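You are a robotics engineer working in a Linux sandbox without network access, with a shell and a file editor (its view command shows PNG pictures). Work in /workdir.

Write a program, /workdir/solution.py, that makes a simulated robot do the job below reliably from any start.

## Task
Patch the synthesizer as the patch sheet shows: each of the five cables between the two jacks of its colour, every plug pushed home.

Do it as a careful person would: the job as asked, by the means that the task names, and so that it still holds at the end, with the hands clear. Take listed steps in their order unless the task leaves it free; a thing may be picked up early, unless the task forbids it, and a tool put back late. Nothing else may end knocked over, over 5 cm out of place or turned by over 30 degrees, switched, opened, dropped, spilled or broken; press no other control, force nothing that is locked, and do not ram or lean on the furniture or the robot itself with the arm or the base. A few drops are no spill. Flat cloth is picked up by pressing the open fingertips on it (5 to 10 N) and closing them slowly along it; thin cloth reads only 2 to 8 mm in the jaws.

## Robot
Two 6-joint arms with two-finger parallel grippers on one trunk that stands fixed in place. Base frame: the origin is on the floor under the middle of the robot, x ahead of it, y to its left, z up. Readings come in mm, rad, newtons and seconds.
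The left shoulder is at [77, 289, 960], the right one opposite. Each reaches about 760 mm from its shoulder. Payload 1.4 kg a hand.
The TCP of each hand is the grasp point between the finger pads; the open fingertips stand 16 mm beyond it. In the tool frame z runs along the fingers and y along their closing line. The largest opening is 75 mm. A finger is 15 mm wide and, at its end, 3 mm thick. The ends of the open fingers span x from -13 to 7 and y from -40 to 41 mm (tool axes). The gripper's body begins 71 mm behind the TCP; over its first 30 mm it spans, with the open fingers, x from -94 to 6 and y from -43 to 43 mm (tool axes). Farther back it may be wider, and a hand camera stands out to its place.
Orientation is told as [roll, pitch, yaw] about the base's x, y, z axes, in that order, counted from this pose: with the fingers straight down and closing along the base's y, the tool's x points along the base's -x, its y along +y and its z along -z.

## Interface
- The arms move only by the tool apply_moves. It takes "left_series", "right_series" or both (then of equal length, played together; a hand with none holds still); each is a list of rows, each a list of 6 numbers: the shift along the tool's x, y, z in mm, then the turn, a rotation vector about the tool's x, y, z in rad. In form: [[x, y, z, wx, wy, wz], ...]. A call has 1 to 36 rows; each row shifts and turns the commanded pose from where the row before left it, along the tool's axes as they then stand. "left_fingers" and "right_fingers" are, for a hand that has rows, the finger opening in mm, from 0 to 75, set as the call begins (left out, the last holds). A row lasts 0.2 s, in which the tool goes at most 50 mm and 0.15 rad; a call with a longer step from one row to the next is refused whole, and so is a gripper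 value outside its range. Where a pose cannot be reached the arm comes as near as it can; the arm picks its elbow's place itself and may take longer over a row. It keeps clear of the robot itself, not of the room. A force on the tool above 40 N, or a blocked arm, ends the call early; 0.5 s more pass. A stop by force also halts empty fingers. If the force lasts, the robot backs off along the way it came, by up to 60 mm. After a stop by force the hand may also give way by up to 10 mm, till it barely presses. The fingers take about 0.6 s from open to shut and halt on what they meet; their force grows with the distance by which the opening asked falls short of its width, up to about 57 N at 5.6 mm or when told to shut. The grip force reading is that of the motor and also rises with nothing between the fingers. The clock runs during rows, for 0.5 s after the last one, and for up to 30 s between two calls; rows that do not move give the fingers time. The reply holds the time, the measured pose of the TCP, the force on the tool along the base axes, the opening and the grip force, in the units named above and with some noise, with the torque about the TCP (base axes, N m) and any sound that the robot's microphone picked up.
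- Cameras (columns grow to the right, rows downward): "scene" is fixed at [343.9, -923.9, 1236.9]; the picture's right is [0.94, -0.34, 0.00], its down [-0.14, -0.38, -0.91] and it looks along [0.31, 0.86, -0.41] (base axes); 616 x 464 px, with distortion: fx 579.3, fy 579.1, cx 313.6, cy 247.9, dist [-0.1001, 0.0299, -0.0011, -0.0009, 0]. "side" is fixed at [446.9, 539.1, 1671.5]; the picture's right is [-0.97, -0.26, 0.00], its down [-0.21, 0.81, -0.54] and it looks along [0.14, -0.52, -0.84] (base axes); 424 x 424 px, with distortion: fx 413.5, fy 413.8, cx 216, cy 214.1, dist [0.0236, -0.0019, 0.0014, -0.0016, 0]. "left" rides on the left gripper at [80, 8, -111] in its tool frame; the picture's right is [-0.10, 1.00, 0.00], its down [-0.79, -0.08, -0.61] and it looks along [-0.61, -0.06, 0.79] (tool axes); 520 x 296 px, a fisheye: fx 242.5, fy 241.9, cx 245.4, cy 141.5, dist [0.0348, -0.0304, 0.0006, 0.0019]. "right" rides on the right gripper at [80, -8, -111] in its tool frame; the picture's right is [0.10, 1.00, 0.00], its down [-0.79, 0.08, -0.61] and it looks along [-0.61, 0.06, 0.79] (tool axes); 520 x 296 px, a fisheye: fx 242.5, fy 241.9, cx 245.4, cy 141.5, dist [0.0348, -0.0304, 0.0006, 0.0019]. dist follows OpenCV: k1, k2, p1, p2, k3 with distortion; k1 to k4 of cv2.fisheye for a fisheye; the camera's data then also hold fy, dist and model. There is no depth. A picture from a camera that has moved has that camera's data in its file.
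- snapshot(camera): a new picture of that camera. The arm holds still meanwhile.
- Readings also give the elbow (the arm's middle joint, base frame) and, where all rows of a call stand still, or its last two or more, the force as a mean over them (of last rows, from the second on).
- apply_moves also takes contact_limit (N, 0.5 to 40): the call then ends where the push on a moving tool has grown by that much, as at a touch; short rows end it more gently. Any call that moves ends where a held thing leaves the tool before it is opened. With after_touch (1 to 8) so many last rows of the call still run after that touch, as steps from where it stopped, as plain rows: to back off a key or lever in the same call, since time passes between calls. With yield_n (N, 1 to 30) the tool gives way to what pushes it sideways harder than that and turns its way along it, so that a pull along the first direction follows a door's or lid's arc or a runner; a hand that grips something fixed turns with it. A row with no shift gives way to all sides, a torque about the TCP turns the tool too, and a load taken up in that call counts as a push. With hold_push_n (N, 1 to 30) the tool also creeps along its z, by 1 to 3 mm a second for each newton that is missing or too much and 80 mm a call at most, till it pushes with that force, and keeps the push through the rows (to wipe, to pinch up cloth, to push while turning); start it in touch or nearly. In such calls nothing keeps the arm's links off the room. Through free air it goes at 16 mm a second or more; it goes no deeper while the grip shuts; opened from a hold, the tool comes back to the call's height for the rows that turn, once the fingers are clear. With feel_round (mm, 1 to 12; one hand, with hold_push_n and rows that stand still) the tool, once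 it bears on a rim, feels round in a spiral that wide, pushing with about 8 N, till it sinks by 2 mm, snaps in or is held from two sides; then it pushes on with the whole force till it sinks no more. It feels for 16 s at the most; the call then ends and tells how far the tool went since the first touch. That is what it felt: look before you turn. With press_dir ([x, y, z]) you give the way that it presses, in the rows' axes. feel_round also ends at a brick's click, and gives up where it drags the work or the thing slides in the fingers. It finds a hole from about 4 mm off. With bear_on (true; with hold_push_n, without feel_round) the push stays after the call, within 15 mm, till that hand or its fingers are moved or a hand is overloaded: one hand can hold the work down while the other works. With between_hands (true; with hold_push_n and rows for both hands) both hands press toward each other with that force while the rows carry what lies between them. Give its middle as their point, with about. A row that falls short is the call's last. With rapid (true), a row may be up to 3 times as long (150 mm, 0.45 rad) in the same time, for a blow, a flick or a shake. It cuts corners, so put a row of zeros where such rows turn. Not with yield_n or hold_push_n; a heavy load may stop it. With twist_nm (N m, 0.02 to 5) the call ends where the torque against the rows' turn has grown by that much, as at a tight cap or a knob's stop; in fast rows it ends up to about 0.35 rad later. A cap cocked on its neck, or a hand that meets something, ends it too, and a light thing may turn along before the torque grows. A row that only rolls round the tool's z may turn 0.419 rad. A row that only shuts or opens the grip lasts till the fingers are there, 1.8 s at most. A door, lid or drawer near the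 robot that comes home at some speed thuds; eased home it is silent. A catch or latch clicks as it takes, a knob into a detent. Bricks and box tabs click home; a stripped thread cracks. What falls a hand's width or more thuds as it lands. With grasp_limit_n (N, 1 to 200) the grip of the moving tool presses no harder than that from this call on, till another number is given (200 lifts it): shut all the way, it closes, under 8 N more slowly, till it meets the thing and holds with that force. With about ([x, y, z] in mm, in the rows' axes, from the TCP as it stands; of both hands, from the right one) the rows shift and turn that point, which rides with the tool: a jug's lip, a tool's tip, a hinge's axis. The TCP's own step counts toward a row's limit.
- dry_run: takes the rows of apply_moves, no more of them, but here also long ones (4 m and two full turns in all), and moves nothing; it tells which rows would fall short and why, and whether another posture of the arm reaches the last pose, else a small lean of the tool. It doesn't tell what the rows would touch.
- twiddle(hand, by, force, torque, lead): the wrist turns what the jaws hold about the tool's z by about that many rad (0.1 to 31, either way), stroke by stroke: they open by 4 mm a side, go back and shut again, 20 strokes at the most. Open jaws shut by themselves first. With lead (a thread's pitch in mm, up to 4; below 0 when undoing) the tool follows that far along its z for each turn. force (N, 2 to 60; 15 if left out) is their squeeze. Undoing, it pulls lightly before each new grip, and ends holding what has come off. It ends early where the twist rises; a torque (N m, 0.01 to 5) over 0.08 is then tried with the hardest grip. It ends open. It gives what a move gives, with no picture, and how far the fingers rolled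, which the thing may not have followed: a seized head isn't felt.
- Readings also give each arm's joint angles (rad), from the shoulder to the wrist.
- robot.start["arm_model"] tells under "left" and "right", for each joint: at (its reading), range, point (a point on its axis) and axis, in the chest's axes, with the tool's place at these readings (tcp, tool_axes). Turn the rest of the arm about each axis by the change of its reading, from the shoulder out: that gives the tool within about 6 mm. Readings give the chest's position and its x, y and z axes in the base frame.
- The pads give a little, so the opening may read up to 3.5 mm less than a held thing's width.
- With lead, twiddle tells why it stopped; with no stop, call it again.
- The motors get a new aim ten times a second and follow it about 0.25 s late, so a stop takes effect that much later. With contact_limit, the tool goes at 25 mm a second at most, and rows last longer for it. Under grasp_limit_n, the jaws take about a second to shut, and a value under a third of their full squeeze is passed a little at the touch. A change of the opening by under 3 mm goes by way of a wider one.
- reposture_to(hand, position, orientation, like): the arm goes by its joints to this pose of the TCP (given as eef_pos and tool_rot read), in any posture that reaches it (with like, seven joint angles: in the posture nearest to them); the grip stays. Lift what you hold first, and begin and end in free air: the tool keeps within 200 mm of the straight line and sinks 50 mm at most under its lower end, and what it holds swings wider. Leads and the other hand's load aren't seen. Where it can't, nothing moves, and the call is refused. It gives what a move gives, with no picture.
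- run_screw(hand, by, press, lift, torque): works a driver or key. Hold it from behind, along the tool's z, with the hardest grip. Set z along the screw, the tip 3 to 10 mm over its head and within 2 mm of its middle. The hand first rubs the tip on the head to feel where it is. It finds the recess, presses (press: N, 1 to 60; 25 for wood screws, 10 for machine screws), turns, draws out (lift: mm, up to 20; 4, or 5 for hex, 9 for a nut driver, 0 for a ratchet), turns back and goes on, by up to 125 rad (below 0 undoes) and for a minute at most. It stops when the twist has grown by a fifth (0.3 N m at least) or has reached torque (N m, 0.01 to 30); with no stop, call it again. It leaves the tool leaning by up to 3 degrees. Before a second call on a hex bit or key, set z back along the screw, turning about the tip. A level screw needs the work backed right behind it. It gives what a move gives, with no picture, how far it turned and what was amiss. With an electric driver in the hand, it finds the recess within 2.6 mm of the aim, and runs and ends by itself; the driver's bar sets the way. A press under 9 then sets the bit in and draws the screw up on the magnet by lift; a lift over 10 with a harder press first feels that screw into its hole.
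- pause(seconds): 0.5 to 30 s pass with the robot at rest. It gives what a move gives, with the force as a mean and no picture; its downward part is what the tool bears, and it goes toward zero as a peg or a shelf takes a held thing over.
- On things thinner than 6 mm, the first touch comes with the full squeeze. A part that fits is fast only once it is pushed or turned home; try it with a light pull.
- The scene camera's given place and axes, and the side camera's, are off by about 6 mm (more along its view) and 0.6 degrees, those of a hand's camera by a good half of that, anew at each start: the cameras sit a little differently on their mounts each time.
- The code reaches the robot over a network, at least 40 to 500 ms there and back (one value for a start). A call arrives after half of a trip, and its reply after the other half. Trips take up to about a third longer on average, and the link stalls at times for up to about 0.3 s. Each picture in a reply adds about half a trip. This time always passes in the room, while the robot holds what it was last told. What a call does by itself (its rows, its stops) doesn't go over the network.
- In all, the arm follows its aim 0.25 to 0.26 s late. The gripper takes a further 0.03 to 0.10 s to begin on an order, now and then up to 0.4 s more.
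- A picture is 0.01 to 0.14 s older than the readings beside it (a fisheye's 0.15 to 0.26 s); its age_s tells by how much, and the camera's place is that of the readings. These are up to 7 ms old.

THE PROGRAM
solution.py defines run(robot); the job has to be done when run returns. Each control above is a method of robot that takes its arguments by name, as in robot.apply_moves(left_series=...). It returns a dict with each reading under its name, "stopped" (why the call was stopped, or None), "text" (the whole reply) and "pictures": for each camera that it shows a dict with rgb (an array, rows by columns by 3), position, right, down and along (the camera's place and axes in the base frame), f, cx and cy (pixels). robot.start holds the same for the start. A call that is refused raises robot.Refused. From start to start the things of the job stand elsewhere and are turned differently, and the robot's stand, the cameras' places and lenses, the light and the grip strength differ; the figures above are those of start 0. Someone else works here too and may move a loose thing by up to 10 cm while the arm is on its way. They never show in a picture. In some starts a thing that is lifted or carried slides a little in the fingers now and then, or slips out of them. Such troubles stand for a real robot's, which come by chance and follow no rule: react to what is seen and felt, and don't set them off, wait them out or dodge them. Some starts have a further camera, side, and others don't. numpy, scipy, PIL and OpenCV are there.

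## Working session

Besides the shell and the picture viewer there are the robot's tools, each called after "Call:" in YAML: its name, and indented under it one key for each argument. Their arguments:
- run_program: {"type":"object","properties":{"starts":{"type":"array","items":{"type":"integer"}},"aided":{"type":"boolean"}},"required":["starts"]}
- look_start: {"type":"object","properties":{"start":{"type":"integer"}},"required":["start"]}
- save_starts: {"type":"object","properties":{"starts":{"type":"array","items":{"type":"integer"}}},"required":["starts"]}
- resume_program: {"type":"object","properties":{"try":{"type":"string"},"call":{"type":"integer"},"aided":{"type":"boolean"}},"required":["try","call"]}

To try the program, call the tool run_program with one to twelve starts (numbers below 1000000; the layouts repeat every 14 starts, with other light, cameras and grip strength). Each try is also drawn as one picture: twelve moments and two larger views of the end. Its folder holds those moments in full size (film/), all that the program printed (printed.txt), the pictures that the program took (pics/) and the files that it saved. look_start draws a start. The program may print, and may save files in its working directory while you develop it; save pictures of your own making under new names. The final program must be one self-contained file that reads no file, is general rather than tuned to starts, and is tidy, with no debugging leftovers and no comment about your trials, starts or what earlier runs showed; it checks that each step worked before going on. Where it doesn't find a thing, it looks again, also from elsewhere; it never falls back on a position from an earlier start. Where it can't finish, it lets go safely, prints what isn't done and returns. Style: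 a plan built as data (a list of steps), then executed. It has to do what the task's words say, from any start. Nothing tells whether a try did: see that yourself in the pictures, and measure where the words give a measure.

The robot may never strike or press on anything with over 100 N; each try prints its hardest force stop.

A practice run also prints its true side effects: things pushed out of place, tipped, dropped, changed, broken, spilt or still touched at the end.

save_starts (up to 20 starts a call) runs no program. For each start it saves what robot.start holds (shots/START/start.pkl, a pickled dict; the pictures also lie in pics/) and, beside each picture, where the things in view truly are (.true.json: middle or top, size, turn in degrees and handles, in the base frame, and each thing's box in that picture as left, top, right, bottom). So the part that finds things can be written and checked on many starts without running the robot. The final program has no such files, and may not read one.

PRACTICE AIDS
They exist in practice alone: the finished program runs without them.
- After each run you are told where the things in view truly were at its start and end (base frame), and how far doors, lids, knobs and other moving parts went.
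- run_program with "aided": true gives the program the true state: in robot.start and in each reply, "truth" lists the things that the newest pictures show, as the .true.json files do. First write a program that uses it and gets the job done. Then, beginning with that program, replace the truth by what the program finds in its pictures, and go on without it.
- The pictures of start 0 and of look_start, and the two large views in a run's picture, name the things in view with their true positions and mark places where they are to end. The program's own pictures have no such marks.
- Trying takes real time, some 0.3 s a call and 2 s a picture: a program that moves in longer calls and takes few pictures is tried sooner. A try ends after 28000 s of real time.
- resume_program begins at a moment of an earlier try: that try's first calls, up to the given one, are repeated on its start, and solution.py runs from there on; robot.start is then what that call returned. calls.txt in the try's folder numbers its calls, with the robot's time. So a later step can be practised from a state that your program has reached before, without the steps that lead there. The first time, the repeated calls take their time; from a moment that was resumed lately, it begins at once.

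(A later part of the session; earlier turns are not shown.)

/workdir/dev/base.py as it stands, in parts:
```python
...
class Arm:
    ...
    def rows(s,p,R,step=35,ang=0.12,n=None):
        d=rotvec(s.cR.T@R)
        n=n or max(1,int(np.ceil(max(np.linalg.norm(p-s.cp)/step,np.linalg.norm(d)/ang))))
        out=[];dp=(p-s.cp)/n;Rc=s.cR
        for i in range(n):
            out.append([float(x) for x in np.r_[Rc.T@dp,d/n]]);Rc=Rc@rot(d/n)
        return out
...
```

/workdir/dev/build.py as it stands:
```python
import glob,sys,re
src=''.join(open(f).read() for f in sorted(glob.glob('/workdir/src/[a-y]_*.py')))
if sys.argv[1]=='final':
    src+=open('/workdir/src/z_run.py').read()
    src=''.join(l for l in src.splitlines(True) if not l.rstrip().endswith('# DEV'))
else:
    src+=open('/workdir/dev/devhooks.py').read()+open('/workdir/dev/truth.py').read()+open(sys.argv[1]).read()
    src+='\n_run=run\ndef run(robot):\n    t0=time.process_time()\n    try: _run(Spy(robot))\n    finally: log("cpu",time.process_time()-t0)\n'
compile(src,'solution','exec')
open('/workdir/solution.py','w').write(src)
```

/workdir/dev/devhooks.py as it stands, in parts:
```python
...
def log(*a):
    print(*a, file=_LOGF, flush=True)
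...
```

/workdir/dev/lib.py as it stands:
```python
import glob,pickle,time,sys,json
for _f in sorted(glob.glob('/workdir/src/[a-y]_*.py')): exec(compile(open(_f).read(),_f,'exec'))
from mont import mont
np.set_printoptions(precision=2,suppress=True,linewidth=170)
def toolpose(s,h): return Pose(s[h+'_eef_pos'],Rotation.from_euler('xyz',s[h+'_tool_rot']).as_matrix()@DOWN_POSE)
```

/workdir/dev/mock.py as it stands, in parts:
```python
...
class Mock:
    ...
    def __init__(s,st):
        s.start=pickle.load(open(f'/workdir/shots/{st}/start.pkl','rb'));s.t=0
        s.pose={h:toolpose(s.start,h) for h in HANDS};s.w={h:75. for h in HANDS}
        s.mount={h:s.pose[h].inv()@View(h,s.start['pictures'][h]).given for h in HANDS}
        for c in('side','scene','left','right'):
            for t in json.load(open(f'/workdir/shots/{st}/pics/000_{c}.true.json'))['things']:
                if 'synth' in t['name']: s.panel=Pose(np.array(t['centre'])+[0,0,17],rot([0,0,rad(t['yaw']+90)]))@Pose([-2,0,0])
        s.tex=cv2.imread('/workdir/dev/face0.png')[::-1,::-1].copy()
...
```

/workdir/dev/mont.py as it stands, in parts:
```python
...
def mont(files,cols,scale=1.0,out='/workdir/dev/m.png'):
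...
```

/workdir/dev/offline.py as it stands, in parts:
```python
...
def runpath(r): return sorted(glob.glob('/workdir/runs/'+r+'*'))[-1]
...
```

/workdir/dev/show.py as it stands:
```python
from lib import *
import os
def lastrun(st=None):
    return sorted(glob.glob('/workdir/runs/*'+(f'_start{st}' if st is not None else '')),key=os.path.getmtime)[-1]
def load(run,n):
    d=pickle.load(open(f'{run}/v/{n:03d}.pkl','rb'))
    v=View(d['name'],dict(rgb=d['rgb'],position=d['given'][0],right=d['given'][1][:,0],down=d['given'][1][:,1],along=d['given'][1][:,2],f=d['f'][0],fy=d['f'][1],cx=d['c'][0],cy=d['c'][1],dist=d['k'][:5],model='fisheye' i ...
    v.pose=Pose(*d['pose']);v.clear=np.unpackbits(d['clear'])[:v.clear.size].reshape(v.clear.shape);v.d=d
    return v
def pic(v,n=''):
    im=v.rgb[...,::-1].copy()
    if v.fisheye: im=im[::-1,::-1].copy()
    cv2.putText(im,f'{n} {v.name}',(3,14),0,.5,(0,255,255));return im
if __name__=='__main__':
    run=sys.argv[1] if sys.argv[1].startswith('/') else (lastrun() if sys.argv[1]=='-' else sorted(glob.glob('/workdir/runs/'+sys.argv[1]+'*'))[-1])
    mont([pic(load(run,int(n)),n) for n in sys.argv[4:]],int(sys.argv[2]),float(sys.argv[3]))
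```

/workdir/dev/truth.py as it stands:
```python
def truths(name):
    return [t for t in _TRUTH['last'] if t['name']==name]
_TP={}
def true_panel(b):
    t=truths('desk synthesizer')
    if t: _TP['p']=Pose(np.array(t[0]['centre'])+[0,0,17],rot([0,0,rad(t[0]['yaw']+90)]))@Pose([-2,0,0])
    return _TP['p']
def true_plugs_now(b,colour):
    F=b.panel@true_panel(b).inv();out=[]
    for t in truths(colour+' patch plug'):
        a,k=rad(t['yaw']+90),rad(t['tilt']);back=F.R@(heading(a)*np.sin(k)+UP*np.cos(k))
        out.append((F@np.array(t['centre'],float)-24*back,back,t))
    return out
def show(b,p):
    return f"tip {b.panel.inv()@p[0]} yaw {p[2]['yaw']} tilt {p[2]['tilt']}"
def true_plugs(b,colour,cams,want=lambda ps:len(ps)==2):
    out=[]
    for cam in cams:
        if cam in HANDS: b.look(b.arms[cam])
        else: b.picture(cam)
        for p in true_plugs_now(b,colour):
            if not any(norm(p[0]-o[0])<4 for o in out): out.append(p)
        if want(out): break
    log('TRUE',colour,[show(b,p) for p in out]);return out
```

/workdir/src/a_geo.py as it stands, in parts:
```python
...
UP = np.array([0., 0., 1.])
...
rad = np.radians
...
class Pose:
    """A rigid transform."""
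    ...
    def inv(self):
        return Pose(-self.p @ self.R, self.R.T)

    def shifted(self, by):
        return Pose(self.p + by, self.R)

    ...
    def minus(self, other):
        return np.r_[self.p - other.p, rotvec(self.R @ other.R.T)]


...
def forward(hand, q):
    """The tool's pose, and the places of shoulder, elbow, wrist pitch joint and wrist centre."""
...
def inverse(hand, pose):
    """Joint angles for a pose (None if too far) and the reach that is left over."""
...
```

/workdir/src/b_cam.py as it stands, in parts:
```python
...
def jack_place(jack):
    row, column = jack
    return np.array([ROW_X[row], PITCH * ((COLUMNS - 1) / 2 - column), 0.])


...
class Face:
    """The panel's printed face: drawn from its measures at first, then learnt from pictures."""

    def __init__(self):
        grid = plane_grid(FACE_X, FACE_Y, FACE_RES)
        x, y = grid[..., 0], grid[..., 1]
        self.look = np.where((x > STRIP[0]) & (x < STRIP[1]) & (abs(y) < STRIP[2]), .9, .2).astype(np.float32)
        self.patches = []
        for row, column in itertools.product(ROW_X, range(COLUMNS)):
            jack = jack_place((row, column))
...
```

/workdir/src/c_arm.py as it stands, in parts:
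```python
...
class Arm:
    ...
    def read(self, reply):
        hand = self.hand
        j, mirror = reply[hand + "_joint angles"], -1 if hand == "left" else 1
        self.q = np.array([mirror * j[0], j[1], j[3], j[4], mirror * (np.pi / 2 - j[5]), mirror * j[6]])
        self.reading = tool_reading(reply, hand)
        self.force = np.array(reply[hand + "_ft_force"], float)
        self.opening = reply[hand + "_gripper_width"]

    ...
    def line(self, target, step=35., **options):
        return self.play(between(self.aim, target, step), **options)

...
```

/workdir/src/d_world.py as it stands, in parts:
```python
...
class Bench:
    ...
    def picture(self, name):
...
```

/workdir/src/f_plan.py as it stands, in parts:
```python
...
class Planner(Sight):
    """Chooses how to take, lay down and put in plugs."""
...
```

```bash
cd /workdir; grep -vE "^  (left|right) t=" runs/009_start0/log.txt | sed -n '20,200p' | cut -c1-200
```

```text
errors right [-1.66  0.35  0.55  1.03  1.81  5.33] [ 1.83 -1.03  0.45] [ 0.   -0.14  0.1  -0.07 -0.02 -0.14]
panel [525.96  -9.43 794.58] -0.7286930333669385 rms 0.48667707456641673
[pic 10 side]
TRUE yellow ['tip [-77. 262. -44.] yaw -90.0 tilt 90', 'tip [-77. 218. -44.] yaw -90.0 tilt 90']
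grasp left lean 75 roll -15 bite 5.4 direct True cost 4.3 of 148
[pic 11 left]
look left (45, array([ 2.41,  0.03, -1.65,  0.03, -0.31, -0.2 ]))
[pic 12 left]
look left (45, array([ 1.2 , -0.8 , -1.84, -0.  ,  0.07, -0.21]))
A0 [-0.36  1.07 -0.23  0.01  0.34  0.06]
wait [-0.46  1.07 -0.33  0.01  0.34  0.06]
wait [-0.46  1.07 -0.43  0.01  0.46 -0.05]
wait [-0.56  1.17 -0.54  0.01  0.46 -0.05]
up [0, 0, 0] [-0.36  1.27 -0.54  0.04  0.34  0.06]
up [0, 0, 0] [-0.47  0.16 -0.73  0.12  0.57 -0.07]
up [1, 0, 0] [-0.26  0.35 -1.24  0.12  0.46  0.05]
up [0, 1, 0] [-0.35  0.46 -1.14  0.15  0.51  0.05]
up [-1, 0, 0] [ 0.15  0.67 -1.42  0.18  0.51  0.04]
up [0, -1, 0] [-0.66  0.67 -1.14  0.19  0.57 -0.07]
up [2, 2, 0] [-0.55  0.55 -0.73  0.04  0.23  0.18]
diag [0, 0, 0] [-0.48 -0.42  0.27  0.05  0.17 -0.06]
diag [0, 0, 0] [-0.48 -0.42  0.55  0.09  0.23 -0.06]
diag [1, 0, 0] [-0.17  0.85 -0.92  0.07  0.23  0.06]
diag [0, 1, 0] [-0.16  0.56 -0.32  0.04  0.23  0.06]
diag [-1, 0, 0] [ 0.13 -0.12 -0.63  0.12  0.34 -0.06]
diag [0, -1, 0] [ 0.52  0.37  0.44  0.12  0.23 -0.06]
diag [2, 2, 0] [-0.06  0.53 -0.33  0.01  0.23  0.06]
step 0 0.5 [ 0.93  0.86 -0.93  0.04  0.23 -0.05]
step 0 1 [ 1.03  0.75 -0.83  0.04  0.23 -0.05]
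step 0 1.5 [ 2.01  0.05  0.45 -0.07  0.06 -0.04]
step 0 2 [ 2.13  1.24 -0.94  0.01  0.18  0.07]
step 0 2.5 [ 3.3  -0.76  0.74 -0.13 -0.05 -0.03]
step 0 2 [ 3.1  -0.96  0.55 -0.13 -0.05 -0.03]
step 0 1.5 [ 3.1  -0.96  0.55 -0.13 -0.05 -0.15]
step 0 1 [ 1.72 -0.55 -0.34 -0.01  0.06  0.01]
step 0 0.5 [ 1.62 -0.55 -0.35 -0.01  0.06  0.01]
step 0 0 [ 1.62 -0.55 -0.35 -0.01  0.06 -0.1 ]
step 0 -0.5 [ 0.13  0.36 -1.32  0.12  0.34 -0.06]
step 0 -1 [-0.86  0.48 -1.82  0.18  0.34 -0.01]
step 0 0 [ 0.13  0.16 -1.32  0.12  0.34 -0.06]
step 1 0.5 [ 0.14  0.77 -1.23  0.12  0.23  0.05]
step 1 1 [-0.35  1.86 -1.42  0.18  0.34  0.04]
step 1 1.5 [-0.45  1.87 -1.42  0.18  0.34  0.04]
step 1 2 [-0.45  1.97 -1.32  0.18  0.34  0.04]
step 1 2.5 [ 0.16  2.75 -1.61  0.15  0.34  0.16]
step 1 2 [ 0.16  2.76 -1.62  0.15  0.34  0.16]
step 1 1.5 [-0.35  1.76 -1.32  0.15  0.34  0.05]
step 1 1 [-0.35  1.76 -1.32  0.15  0.34  0.05]
step 1 0.5 [ 0.03  0.47 -0.73  0.07  0.23 -0.  ]
step 1 0 [ 0.03  0.37 -0.63  0.07  0.23 -0.  ]
step 1 -0.5 [ 0.03  0.37 -0.63  0.07  0.12 -0.06]
step 1 -1 [ 0.13  0.36 -0.53  0.07  0.12 -0.06]
step 1 0 [ 0.13  0.36 -0.53  0.07  0.12 -0.06]
step 2 0.5 [-0.08  0.07  0.17  0.04  0.12 -0.05]
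step 2 1 [-0.18  0.07  0.17  0.04  0.12 -0.05]
step 2 1.5 [-0.18  0.07  0.17  0.04  0.12 -0.05]
step 2 2 [-0.08 -0.12  0.86 -0.02  0.06 -0.16]
step 2 2.5 [ 0.01 -0.22  0.95 -0.02  0.06 -0.16]
step 2 2 [ 0.01 -0.22  0.95 -0.02  0.06 -0.16]
step 2 1.5 [ 0.51  0.07  1.35 -0.04  0.06  0.01]
step 2 1 [ 0.51  0.07  1.45 -0.04  0.06  0.01]
step 2 0.5 [ 0.51 -0.03  1.45 -0.04  0.06  0.01]
step 2 0 [ 0.91  0.06  1.36 -0.07 -0.05 -0.04]
step 2 -0.5 [ 0.91  0.16  1.36 -0.04 -0.05  0.07]
step 2 -1 [ 0.61 -0.23  1.16 -0.04  0.06  0.01]
step 2 0 [ 0.61 -0.23  1.06 -0.04  0.06 -0.1 ]
dither [0, 0, 0] [ 1.2   0.17  1.96  0.   -0.34  0.07]
dither [1, 0, 0] [ 0.02 -0.14 -0.13  0.1   0.06  0.05]
dither [0, 1, 0] [ 0.63  0.06 -0.03  0.18  0.06  0.04]
dither [-1, 0, 0] [-0.27  0.08 -1.7   0.04  0.12 -0.05]
dither [0, -1, 0] [ 0.31 -0.02  0.26  0.14 -0.05 -0.07]
[pic 13 right]
look right (29, array([-0.19, -0.2 , -1.11, -0.24,  0.39,  0.12]))
TRUE err [ 3.15 -1.08  8.01] model [-0.07 -0.21  5.45]
CAPTURE [0, 0] [ 0.7  -0.26  4.73] [ 1.25 -0.31  0.13] [-5.   2.1  4.4]
CAPTURE [1.5, 0] [ 0.8  -0.17  4.33] [2.42 0.33 0.5 ] [-6.6  1.4  6.7]
CAPTURE [-1.5, 0] [-1.28  0.34  4.34] [ 0.25 -1.15 -0.69] [-0.3  1.   2. ]
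CAPTURE [0, 1.5] [0.62 1.88 4.63] [2.62 0.77 0.72] [-5.2  0.4  4.8]
CAPTURE [0, -1.5] [-0.7  -1.35  3.85] [ 0.37 -1.81 -1.65] [-2.8  1.5  2.3]
CAPTURE [2.5, 0] [ 1.44 -0.14  4.29] [3.22 0.18 0.7 ] [-8.7  1.7  6.8]
CAPTURE [0, 2.5] [0.43 2.64 3.96] [2.01 1.53 0.9 ] [-2.1  0.2  2.3]
CAPTURE [-2.5, 0] [-2.11  0.78  3.45] [-0.06 -1.09  0.06] [ 0.8 -0.1  1.7]
CAPTURE [0, -2.5] [-0.36 -2.35  3.48] [ 3.29 -4.04  1.42] [-2.8  1.5  3. ]
CAPTURE [0, 0] [-0.39 -0.34  3.74] [ 1.49  0.11 -2.35] [-4.6  1.1  5. ]
before [-0.39  0.2   3.45]
[pic 14 right]
look right (30, array([-0.54,  0.08, -0.86, -0.16,  0.29,  0.13]))
PUSH 2 [0.38 0.16 1.3 ] [-2.74  0.58 -0.67  0.46  0.1   0.12] [-0.4  0.3  1. ]
PUSH -1 [ 0.92 -0.02 -0.28] [-2.34  0.47  0.67  0.28 -0.18  0.2 ] [-1.6  0.6  1.4]
PUSH -4 [ 0.91 -0.79 -2.42] [-2.45 -0.22  1.49  0.17 -0.35  0.1 ] [-4.4  1.   4.5]
PUSH -7 [ 1.04 -0.57 -3.93] [-2.44 -0.03  2.92  0.15 -0.58  0.28] [-3.8  1.4  3.9]
PUSH -10 [ 1.62  0.15 -6.88] [-1.92  0.56  2.94  0.25 -0.69  0.55] [-9.   2.2  6.6]
PUSH -13 [ 1.79 -0.11 -7.56] [-1.92  0.26  5.17  0.17 -1.03  0.85] [-11.2   1.5   7.1]
PUSH -16 [ 3.1   0.25 -8.56] [-0.93  0.66  7.    0.06 -1.66  0.93] [-15.3   2.8  11. ]
PUSH -19 [ 3.9   0.18 -8.93] [-0.33  0.56  9.52 -0.02 -2.06  1.22] [-16.5   2.8  11.1]
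PUSH -22 [ 4.98  0.19 -9.04] [ 0.46  0.65 12.25 -0.25 -2.63  1.31] [-17.7   2.9  13. ]
PUSH -25 [ 5.85  0.08 -9.3 ] [ 0.95  0.56 14.77 -0.43 -3.38  1.57] [-18.7   3.8  13.8]
PUSH -28 [ 6.48  0.16 -9.64] [ 1.34  0.66 17.3  -0.55 -3.84  1.7 ] [-19.8   4.   14.7]
PUSH -31 [  7.74   0.3  -10.06] [ 2.34  0.85 19.72 -0.77 -4.37  1.91] [-21.6   3.8  15.3]
[pic 15 right]
look right (24, array([-1.21,  0.15, -0.25, -0.1 ,  0.13,  0.16]))
[pic 16 side]
TRUE yellow ['tip [-66.78 266.   -44.  ] yaw -120.0 tilt 90', 'tip [ -0.32 119.65  -7.77] yaw -84.0 tilt 8']
[pic 17 right]
look right (23, array([-0.38,  0.09, -0.82, -0.03,  0.16,  0.13]))
[pic 18 side]
TRUE yellow ['tip [-66.78 266.   -44.  ] yaw -120.0 tilt 90', 'tip [  0. 120.  -8.] yaw -85.0 tilt 0']
cpu 12.329954108
```

```bash
cd /workdir/dev; cat > t11.py <<'EOF'
from offline import *
import re
run=runpath('009');d=load(run,14).d['arms']['left'];q=d['q'];print(np.degrees(q))
def jac(q):
    P=forward('left',q)[0];return np.array([forward('left',q+1e-5*e)[0].minus(P)/1e-5 for e in np.eye(6)]).T
J=jac(q);rows=[]
for l in open(run+'/log.txt'):
    if l.startswith('PUSH'):
        a=[np.array(x.split(),float) for x in re.findall(r'\[([^\]]*)\]',l)];rows.append(a)
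P=forward('left',q)[0];r=P.R@np.array([29,0,20.])*.5
for t,e,F in rows:
    e=e-np.array([-2.7,.6,-1.2,.45,.15,.1]);dq=np.linalg.solve(J,np.r_[e[:3],rad(e[3:])]);tau=J.T@np.r_[F,np.cross(r,F)]/1000
    print(F,np.degrees(dq),tau,tau/dq)
EOF
python3 t11.py; grep -A40 "^PUSH -31" ../runs/009_start0/log.txt | head -12 | cut -c1-200; python3 show.py 009 2 1.6 14 15
```

```text
[-31.11  38.9  130.69 -61.31  29.98  -8.82]
[-0.4  0.3  1. ] [-0.02 -0.08  0.03  0.01  0.05  0.02] [ 0.06 -0.39 -0.13 -0.14  0.07  0.02] [ -172.54   272.36  -264.93 -1188.16    81.17    45.7 ]
[-1.6  0.6  1.4] [-0.03 -0.15  0.07 -0.28  0.13 -0.02] [-0.02 -0.4   0.17 -0.07  0.11  0.04] [  36.33  155.65  150.81   13.96   50.08 -105.52]
[-4.4  1.   4.5] [-0.1  -0.2   0.14 -0.5   0.1  -0.01] [-0.35 -1.47  0.16 -0.36  0.22  0.06] [ 209.76  411.86   66.79   41.3   128.5  -244.17]
[-3.8  1.4  3.9] [-0.16 -0.35  0.22 -0.65  0.36  0.01] [-0.06 -1.23  0.23 -0.28  0.28  0.08] [ 20.3  198.51  61.73  24.67  45.04 493.72]
[-9.   2.2  6.6] [-0.16 -0.24  0.1  -0.72  0.66  0.07] [-0.65 -1.76  1.15 -0.2   0.41  0.13] [226.72 427.68 646.28  16.06  34.96 115.28]
[-11.2   1.5   7.1] [-0.34 -0.46  0.14 -0.85  1.15  0.01] [-1.38 -1.76  1.54 -0.11  0.26  0.09] [234.63 219.59 613.37   7.39  13.06 433.81]
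[-15.3   2.8  11. ] [-0.28 -0.35  0.25 -1.77  1.25  0.26] [-1.53 -2.96  1.85 -0.36  0.52  0.17] [308.97 478.09 431.52  11.7   23.93  38.14]
[-16.5   2.8  11.1] [-0.38 -0.56  0.21 -1.92  1.66  0.27] [-1.75 -2.85  2.19 -0.25  0.5   0.17] [261.71 292.78 583.86   7.46  17.39  36.69]
[-17.7   2.9  13. ] [-0.36 -0.71  0.34 -2.55  1.76  0.35] [-1.93 -3.58  1.99 -0.5   0.55  0.18] [305.33 290.98 336.42  11.14  17.96  29.14]
[-18.7   3.8  13.8] [-0.48 -0.68  0.49 -3.52  2.19  0.47] [-1.7  -3.76  2.22 -0.49  0.71  0.23] [201.86 315.91 258.05   7.95  18.6   28.29]
[-19.8   4.   14.7] [-0.52 -0.89  0.63 -3.95  2.39  0.56] [-1.81 -4.02  2.32 -0.54  0.75  0.24] [201.33 259.64 212.68   7.79  18.03  25.01]
[-21.6   3.8  15.3] [-0.5  -0.97  0.65 -4.47  2.6   0.58] [-2.24 -4.09  2.65 -0.47  0.7   0.23] [255.33 241.33 234.08   6.08  15.48  22.91]
PUSH -31 [  7.74   0.3  -10.06] [ 2.34  0.85 19.72 -0.77 -4.37  1.91] [-21.6   3.8  15.3]
[pic 15 right]
look right (24, array([-1.21,  0.15, -0.25, -0.1 ,  0.13,  0.16]))
[pic 16 side]
TRUE yellow ['tip [-66.78 266.   -44.  ] yaw -120.0 tilt 90', 'tip [ -0.32 119.65  -7.77] yaw -84.0 tilt 8']
  left t=243.9 rows=3 at=[517.16 110.97 814.97] err=[-1.2 -0.8  2.3] F=[ 3.5 -1.1 -0.7] w=10.6 {} None 
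  left t=245.5 rows=4 at=[516.28 111.27 813.59] err=[-2.1 -0.5  0.9] F=[ 0.3 -1.2  0. ] w=21.6 {'left_fingers': 22.0} None 
[pic 17 right]
look right (23, array([-0.38,  0.09, -0.82, -0.03,  0.16,  0.13]))
[pic 18 side]
TRUE yellow ['tip [-66.78 266.   -44.  ] yaw -120.0 tilt 90', 'tip [  0. 120.  -8.] yaw -85.0 tilt 0']
cpu 12.329954108
```

View /workdir/dev/m.png

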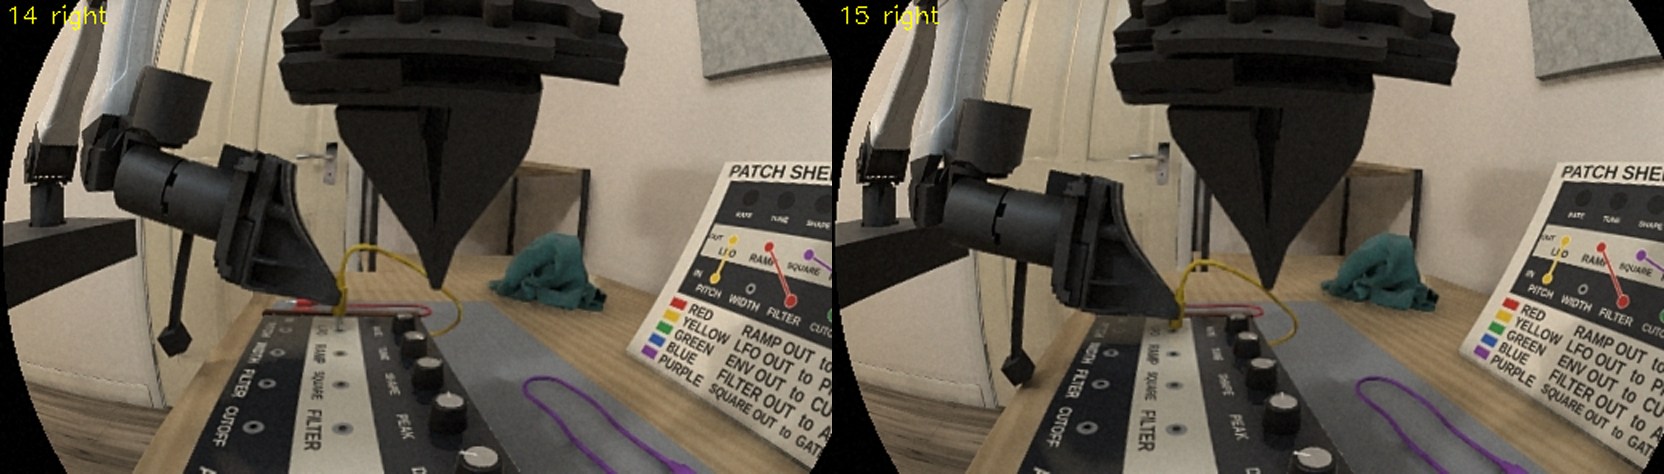

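```bash
cd /workdir; grep snapshot runs/009_start0/calls.txt | tail -6
cat > dev/exp5.py <<'EOF'
def restore_dump(robot,run,n):
    d=pickle.load(open(f'{run}/v/{n:03d}.pkl','rb'));s0=pickle.load(open('/workdir/shots/0/start.pkl','rb'))
    now=robot.start;robot.start=s0;b=Planner(robot);b.panel=Pose(*d['panel']);b.seated=d['seated'];b.face.__dict__.update(pickle.load(open(run+'/v/face.pkl','rb')))
    for h,a in b.arms.items():
        a.errors=d['arms'][h]['errors'];a.read(now);a.command=a.reading
    return b
def jac(hand,q):
    P=forward(hand,q)[0];return np.array([forward(hand,q+1e-5*e)[0].minus(P)/1e-5 for e in np.eye(6)]).T
def run(robot):
    np.set_printoptions(precision=2, suppress=True, linewidth=200)
    b=restore_dump(robot,'/workdir/runs/009_start0',14);arm=b.arms['left'];R=b.arms['right']
    b.picture('side');true_panel(b)
    jack=b.panel@jack_place(('OUT',0))
    p=[p for p in true_plugs_now(b,'yellow') if p[2]['tilt']<20][0];log('TRUE',p[0]-jack,p[2])
    held=arm.pose.inv()@p[0];entry=arm.pose;h0=(p[0]-jack)[2]
    K=np.array([250,250,250,12,15,20.])*1000
    def tipnow(): return arm.pose@held-jack
    def push(h,F):
        pose=entry.shifted((h-h0)*UP);q=inverse('left',pose)[0];J=jac('left',q);f=-F*UP
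        dq=J.T@np.r_[f,np.cross(pose.R@held,f)]/K
        arm.line(forward('left',q+dq)[0],rest=3)
        qc=inverse('left',arm.command)[0];qr=inverse('left',arm.reading)[0];r=arm.reply
        tau=jac('left',qr).T@np.r_[np.array(r['left_ft_force'])/1000,r['left_ft_torque']]
        d=arm.pose.minus(pose)
        log('PUSH',round(h,1),F,'tip',tipnow(),'rot',np.degrees(d[3:]),'F',arm.force,'dq',np.degrees(qr-qc),'tau',tau)
        return 'snap' in r['text']
    push(1,0);push(-2,1);push(-4,2)
    for F in (3,5,7,9,11,13,15,17,19,21,23,25):
        if push(max(tipnow()[2]-1.5,-12),F): break
    b.picture('right');b.picture('side');log('TRUE',[show(b,p) for p in true_plugs_now(b,'yellow')])
    push(tipnow()[2],F+4)
    push(tipnow()[2],0)
    b.picture('side');log('TRUE',[show(b,p) for p in true_plugs_now(b,'yellow')])
    for F in (-3,-6,-9,-12,-15,-18):
        push(tipnow()[2],F)
        if tipnow()[2]>-6: break
EOF
cd dev; python3 build.py exp5.py
```

```text
94 150.5 s snapshot
136 227.8 s snapshot
149 242.2 s snapshot
150 242.7 s snapshot
153 245.5 s snapshot
154 246.0 s snapshot
```

Call:
resume_program:
  try: "009_start0"
  call: 136
  aided: true

```text
start 0: the program ran to its end; ended at 245 s after 16 calls; force stops 0; side effects: patch yellow b is still touched; picture: runs/010_start0/film.png
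truly, at the start (base frame, mm): red patch cable middle [582.0, 330.0, 746.0]; red patch plug middle [473.0, 352.0, 750.0], turned -90.0 degrees; red patch plug middle [473.0, 308.0, 750.0], turned -90.0 degrees; yellow patch cable middle [582.0, 235.0, 746.0]; yellow patch plug middle [473.0, 257.0, 750.0], turned -90.0 degrees; yellow patch plug middle [473.0, 213.0, 750.0], turned -90.0 degrees; green patch cable middle [582.0, -245.0, 746.0]; green patch plug middle [473.0, -223.0, 750.0], turned -90.0 degrees; green patch plug middle [473.0, -267.0, 750.0], turned -90.0 degrees; blue patch cable middle [582.0, -340.0, 746.0]; blue patch plug middle [473.0, -318.0, 750.0], turned -90.0 degrees; blue patch plug middle [473.0, -362.0, 750.0], turned -90.0 degrees; purple patch cable middle [713.0, 24.0, 746.0]; purple patch plug middle [691.0, -85.0, 750.0], turned 0.0 degrees; purple patch plug middle [735.0, -85.0, 750.0], turned 0.0 degrees; desk synthesizer middle [528.0, -5.0, 777.0], turned -90.0 degrees
truly, at the end (base frame, mm): red patch cable middle [582.0, 330.0, 746.0]; red patch plug middle [473.0, 352.0, 750.0], turned -90.0 degrees; red patch plug middle [473.0, 308.0, 750.0], turned -90.0 degrees; yellow patch cable middle [582.0, 169.0, 799.0]; yellow patch plug middle [481.0, 249.0, 750.0], turned -120.0 degrees; yellow patch plug middle [528.0, 115.0, 816.0], turned -86.0 degrees; green patch cable middle [582.0, -245.0, 746.0]; green patch plug middle [473.0, -223.0, 750.0], turned -90.0 degrees; green patch plug middle [473.0, -267.0, 750.0], turned -90.0 degrees; blue patch cable middle [582.0, -340.0, 746.0]; blue patch plug middle [473.0, -318.0, 750.0], turned -90.0 degrees; blue patch plug middle [473.0, -362.0, 750.0], turned -90.0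 degrees; purple patch cable middle [713.0, 24.0, 746.0]; purple patch plug middle [691.0, -85.0, 750.0], turned 0.0 degrees; purple patch plug middle [735.0, -85.0, 750.0], turned 0.0 degrees; desk synthesizer middle [528.0, -5.0, 777.0], turned -90.0 degrees
```

```bash
cd /workdir; grep -vE "^  (left|right) t=" runs/010_start0/log.txt | cut -c1-230
```

```text
[pic 1 side]
TRUE [-1.26 -0.05  3.03] {'name': 'yellow patch plug', 'centre': [526.0, 115.0, 821.0], 'size': [12.0, 12.0, 48.0], 'yaw': -87.0, 'tilt': 3, 'foot_top_z': [797.0, 845.0]}
PUSH 1 0 tip [-0.85 -0.5   1.15] rot [-0.05  0.   -0.05] F [-0.9  0.7  1.5] dq [ 0.01  0.01 -0.11  0.09 -0.07 -0.02] tau [ 0.12 -0.52 -0.03 -0.14  0.09  0.01]
PUSH -2 1 tip [-0.5  -1.14 -1.24] rot [-0.19 -0.28  0.08] F [0.3 0.4 3. ] dq [-0.11  0.03 -0.22 -1.3   0.28 -0.09] tau [ 0.24 -1.34 -0.84 -0.53  0.15  0.07]
PUSH -4 2 tip [-0.26 -1.56 -3.35] rot [-0.22 -0.16  0.09] F [-2.7  1.2  4.2] dq [-0.12 -0.1  -0.45 -1.99  0.36 -0.19] tau [ 0.02 -1.54 -0.23 -0.5   0.24  0.06]
PUSH -4.9 3 tip [-0.48 -0.88 -4.68] rot [-0.2  -0.28 -0.03] F [ 1.  -0.4  2.8] dq [-0.03 -0.07 -0.31 -3.53  0.28 -0.02] tau [ 0.04 -1.5  -1.23 -0.71  0.06 -0.03]
PUSH -6.2 5 tip [-1.08 -1.24 -7.08] rot [-0.4   0.12 -0.23] F [ 2.3 -1.2  3.6] dq [ 0.07 -0.42 -0.43 -5.04  0.07 -0.34] tau [-0.13 -2.13 -2.02 -1.07 -0.06 -0.01]
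PUSH -8.6 7 tip [-1.8  -1.45 -9.99] rot [-0.41  0.01 -0.23] F [ 2.4 -0.1  7.4] dq [-0.03 -0.47 -0.41 -7.49  0.38 -0.32] tau [ 0.41 -3.88 -2.99 -1.81  0.23 -0.01]
   TEXT ['heard: snap']
PUSH -11.5 9 tip [ -2.11  -0.48 -16.09] rot [ 0.08  0.5  -0.07] F [-1.1 -0.3 11.7] dq [-0.04 -0.38 -0.87 -8.88  0.79 -0.22] tau [-0.37 -5.45 -3.2  -2.34  0.23  0.01]
[pic 2 right]
[pic 3 side]
TRUE ['tip [-65.78 266.   -44.  ] yaw -120.0 tilt 90', 'tip [  0.16 119.94 -11.99] yaw -86.0 tilt 2']
PUSH -16.1 13 tip [ -2.37   1.18 -18.45] rot [0.27 0.1  0.59] F [-6.8  1.7 19.8] dq [ -0.22  -1.04  -0.94 -13.22   2.09  -0.1 ] tau [-0.54 -8.22 -3.33 -3.2   0.68  0.16]
PUSH -18.4 0 tip [  0.97   0.09 -12.46] rot [-0.52 -1.48  0.58] F [-10.7   2.6   6.5] dq [-0.13 -0.02  0.23 -1.81  0.78  0.13] tau [-0.8  -1.33  1.86 -0.08  0.44  0.15]
[pic 4 side]
TRUE ['tip [-65.78 266.   -44.  ] yaw -120.0 tilt 90', 'tip [  0.58 119.97 -12.  ] yaw -86.0 tilt 1']
PUSH -12.5 -3 tip [ 1.39 -0.45 -9.83] rot [-0.4  -0.96  0.22] F [-0.3 -0.3 -5.3] dq [ 0.03  0.7   0.07  1.7  -0.06  0.12] tau [-0.18  2.45  1.52  1.02 -0.16 -0.04]
PUSH -9.8 -6 tip [ 1.18 -1.21 -7.32] rot [-0.45 -0.79  0.06] F [ 2.9 -0.5 -9.9] dq [ 0.01  0.91  0.23  5.05 -0.53  0.03] tau [ 0.33  4.19  1.91  1.63 -0.25 -0.04]
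   TEXT ['heard: pop']
PUSH -7.3 -9 tip [ 3.03 -0.3   1.74] rot [-0.58 -1.76  1.05] F [-8.5  0.7 -4.8] dq [-0.22  0.69  0.4   7.75  0.46  0.06] tau [-1.26  3.65  4.35  2.1  -0.12  0.13]
cpu 0.22837978000000003
```

```bash
cd /workdir/dev; grep -h "TEXT" ../runs/00[5-9]*/log.txt | sed 's/[-0-9.]\+/N/g' | sort | uniq -c | sort -rn | head -20 | cut -c1-300; cat > t12.py <<'EOF'
from offline import *
ims=[]
for st in range(14):
    s=pickle.load(open(f'/workdir/shots/{st}/start.pkl','rb'))
    im=s['pictures']['scene']['rgb'][...,::-1].copy();cv2.putText(im,f"{st} {list(s['pictures'])}",(3,14),0,.5,(0,255,255));ims.append(im)
mont(ims,4,.8)
EOF
python3 t12.py
```

```text
      3    TEXT ['the right tool went since the first touch: [N, N, N]']
      1    TEXT ['the right tool went since the first touch: [N, N, N]', 'stopped in row N (right hand): it sank and bears again, or is held from two sides; the commanded pose is now the measured one']
      1    TEXT ['the left tool went since the first touch: [N, N, N]', 'stopped in row N (left hand): it sank and bears again, or is held from two sides; the commanded pose is now the measured one']
      1    TEXT ['the left tool went since the first touch: [N, N, N]', 'heard: snap', 'stopped in row N (left hand): it sank and bears again, or is held from two sides; the commanded pose is now the measured one']
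      1    TEXT ['right hand out of reach, approached as far as the arm can: row N (row N: joint N at its end (N is at the shoulder); short by N mm and N rad)']
```

View /workdir/dev/m.png

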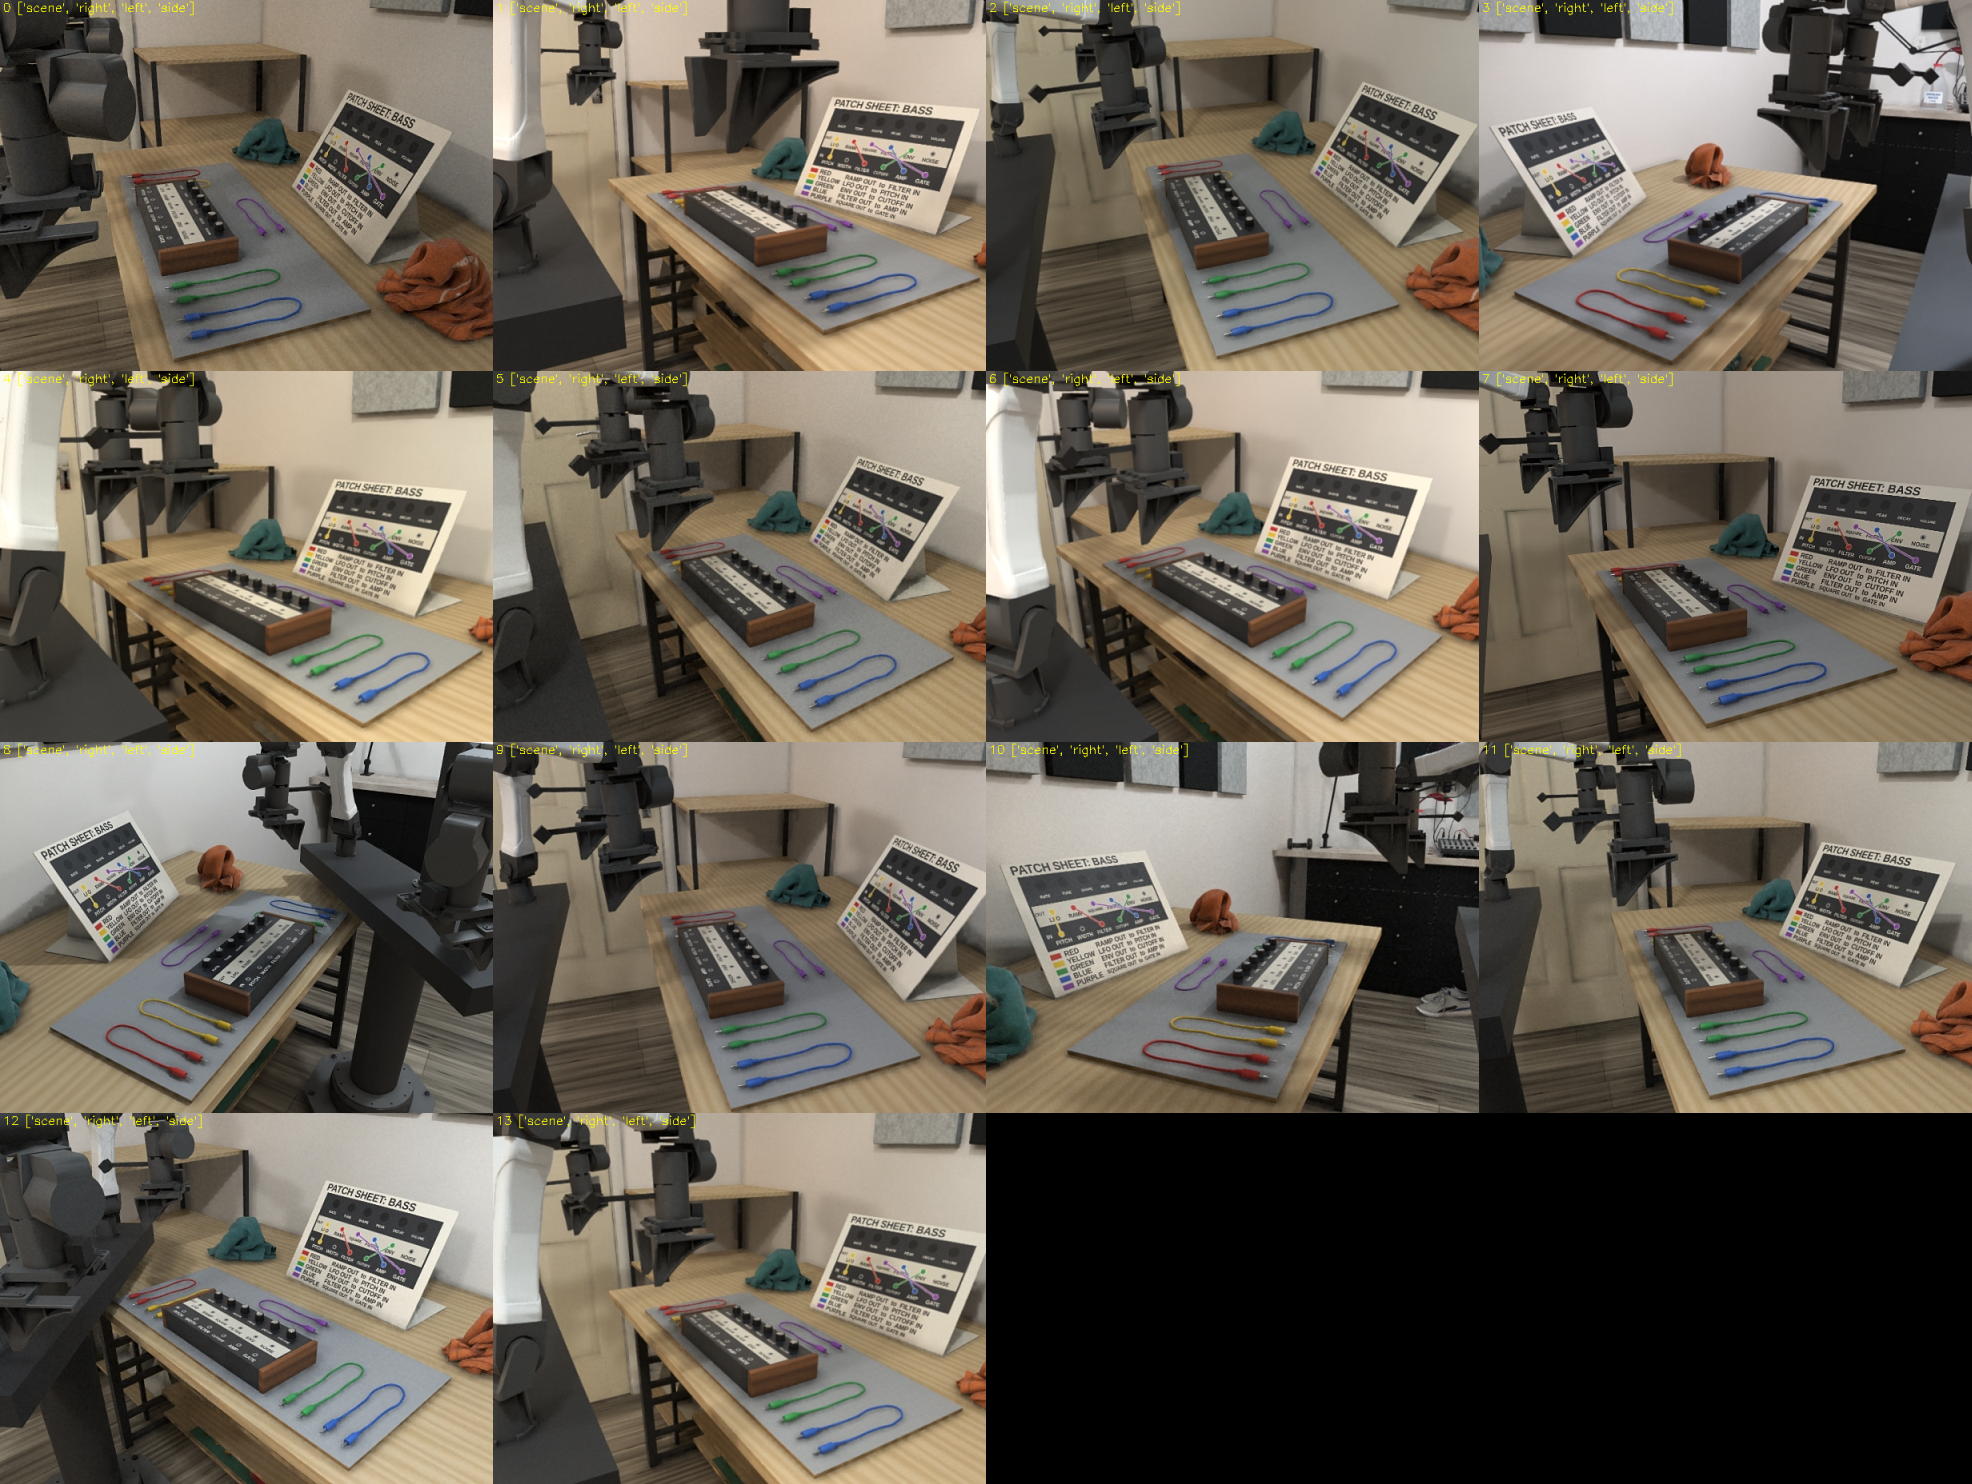

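```bash
cd /workdir/dev; cat > t12.py <<'EOF'
from offline import *
ims=[]
for st,box in ((12,(350,75,590,275)),(5,(390,100,616,295)),(10,(0,120,260,330)),(3,(0,120,230,330))):
    s=pickle.load(open(f'/workdir/shots/{st}/start.pkl','rb'))
    im=s['pictures']['scene']['rgb'][box[1]:box[3],box[0]:box[2],::-1];ims.append(cv2.resize(im,None,fx=3.5,fy=3.5,interpolation=cv2.INTER_CUBIC))
mont(ims,2,1)
EOF
python3 t12.py; python3 -c "
import json
for t in json.load(open('/workdir/shots/0/pics/000_scene.true.json'))['things']: print(t)
" | cut -c1-200 | tail -4
```

```text
{'name': 'purple patch cable', 'centre': [713.0, 24.0, 746.0], 'corners': [[691.0, -63.0, 750.0], [735.0, -63.0, 750.0], [726.0, 96.0, 746.0], [696.0, 94.0, 746.0]], 'top_z': 750.0, 'box': [295, 248, 
{'name': 'purple patch plug', 'centre': [691.0, -85.0, 750.0], 'size': [12.0, 12.0, 48.0], 'yaw': 0.0, 'tilt': 90, 'foot_top_z': [744.0, 756.0], 'box': [322, 282, 333, 297]}
{'name': 'purple patch plug', 'centre': [735.0, -85.0, 750.0], 'size': [12.0, 12.0, 48.0], 'yaw': 0.0, 'tilt': 90, 'foot_top_z': [744.0, 756.0], 'box': [344, 279, 357, 292]}
{'name': 'desk synthesizer', 'centre': [528.0, -5.0, 777.0], 'size': [344.0, 154.0, 66.0], 'yaw': -90.0, 'tilt': 0, 'foot_top_z': [744.0, 810.0], 'box': [169, 222, 298, 346]}
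```

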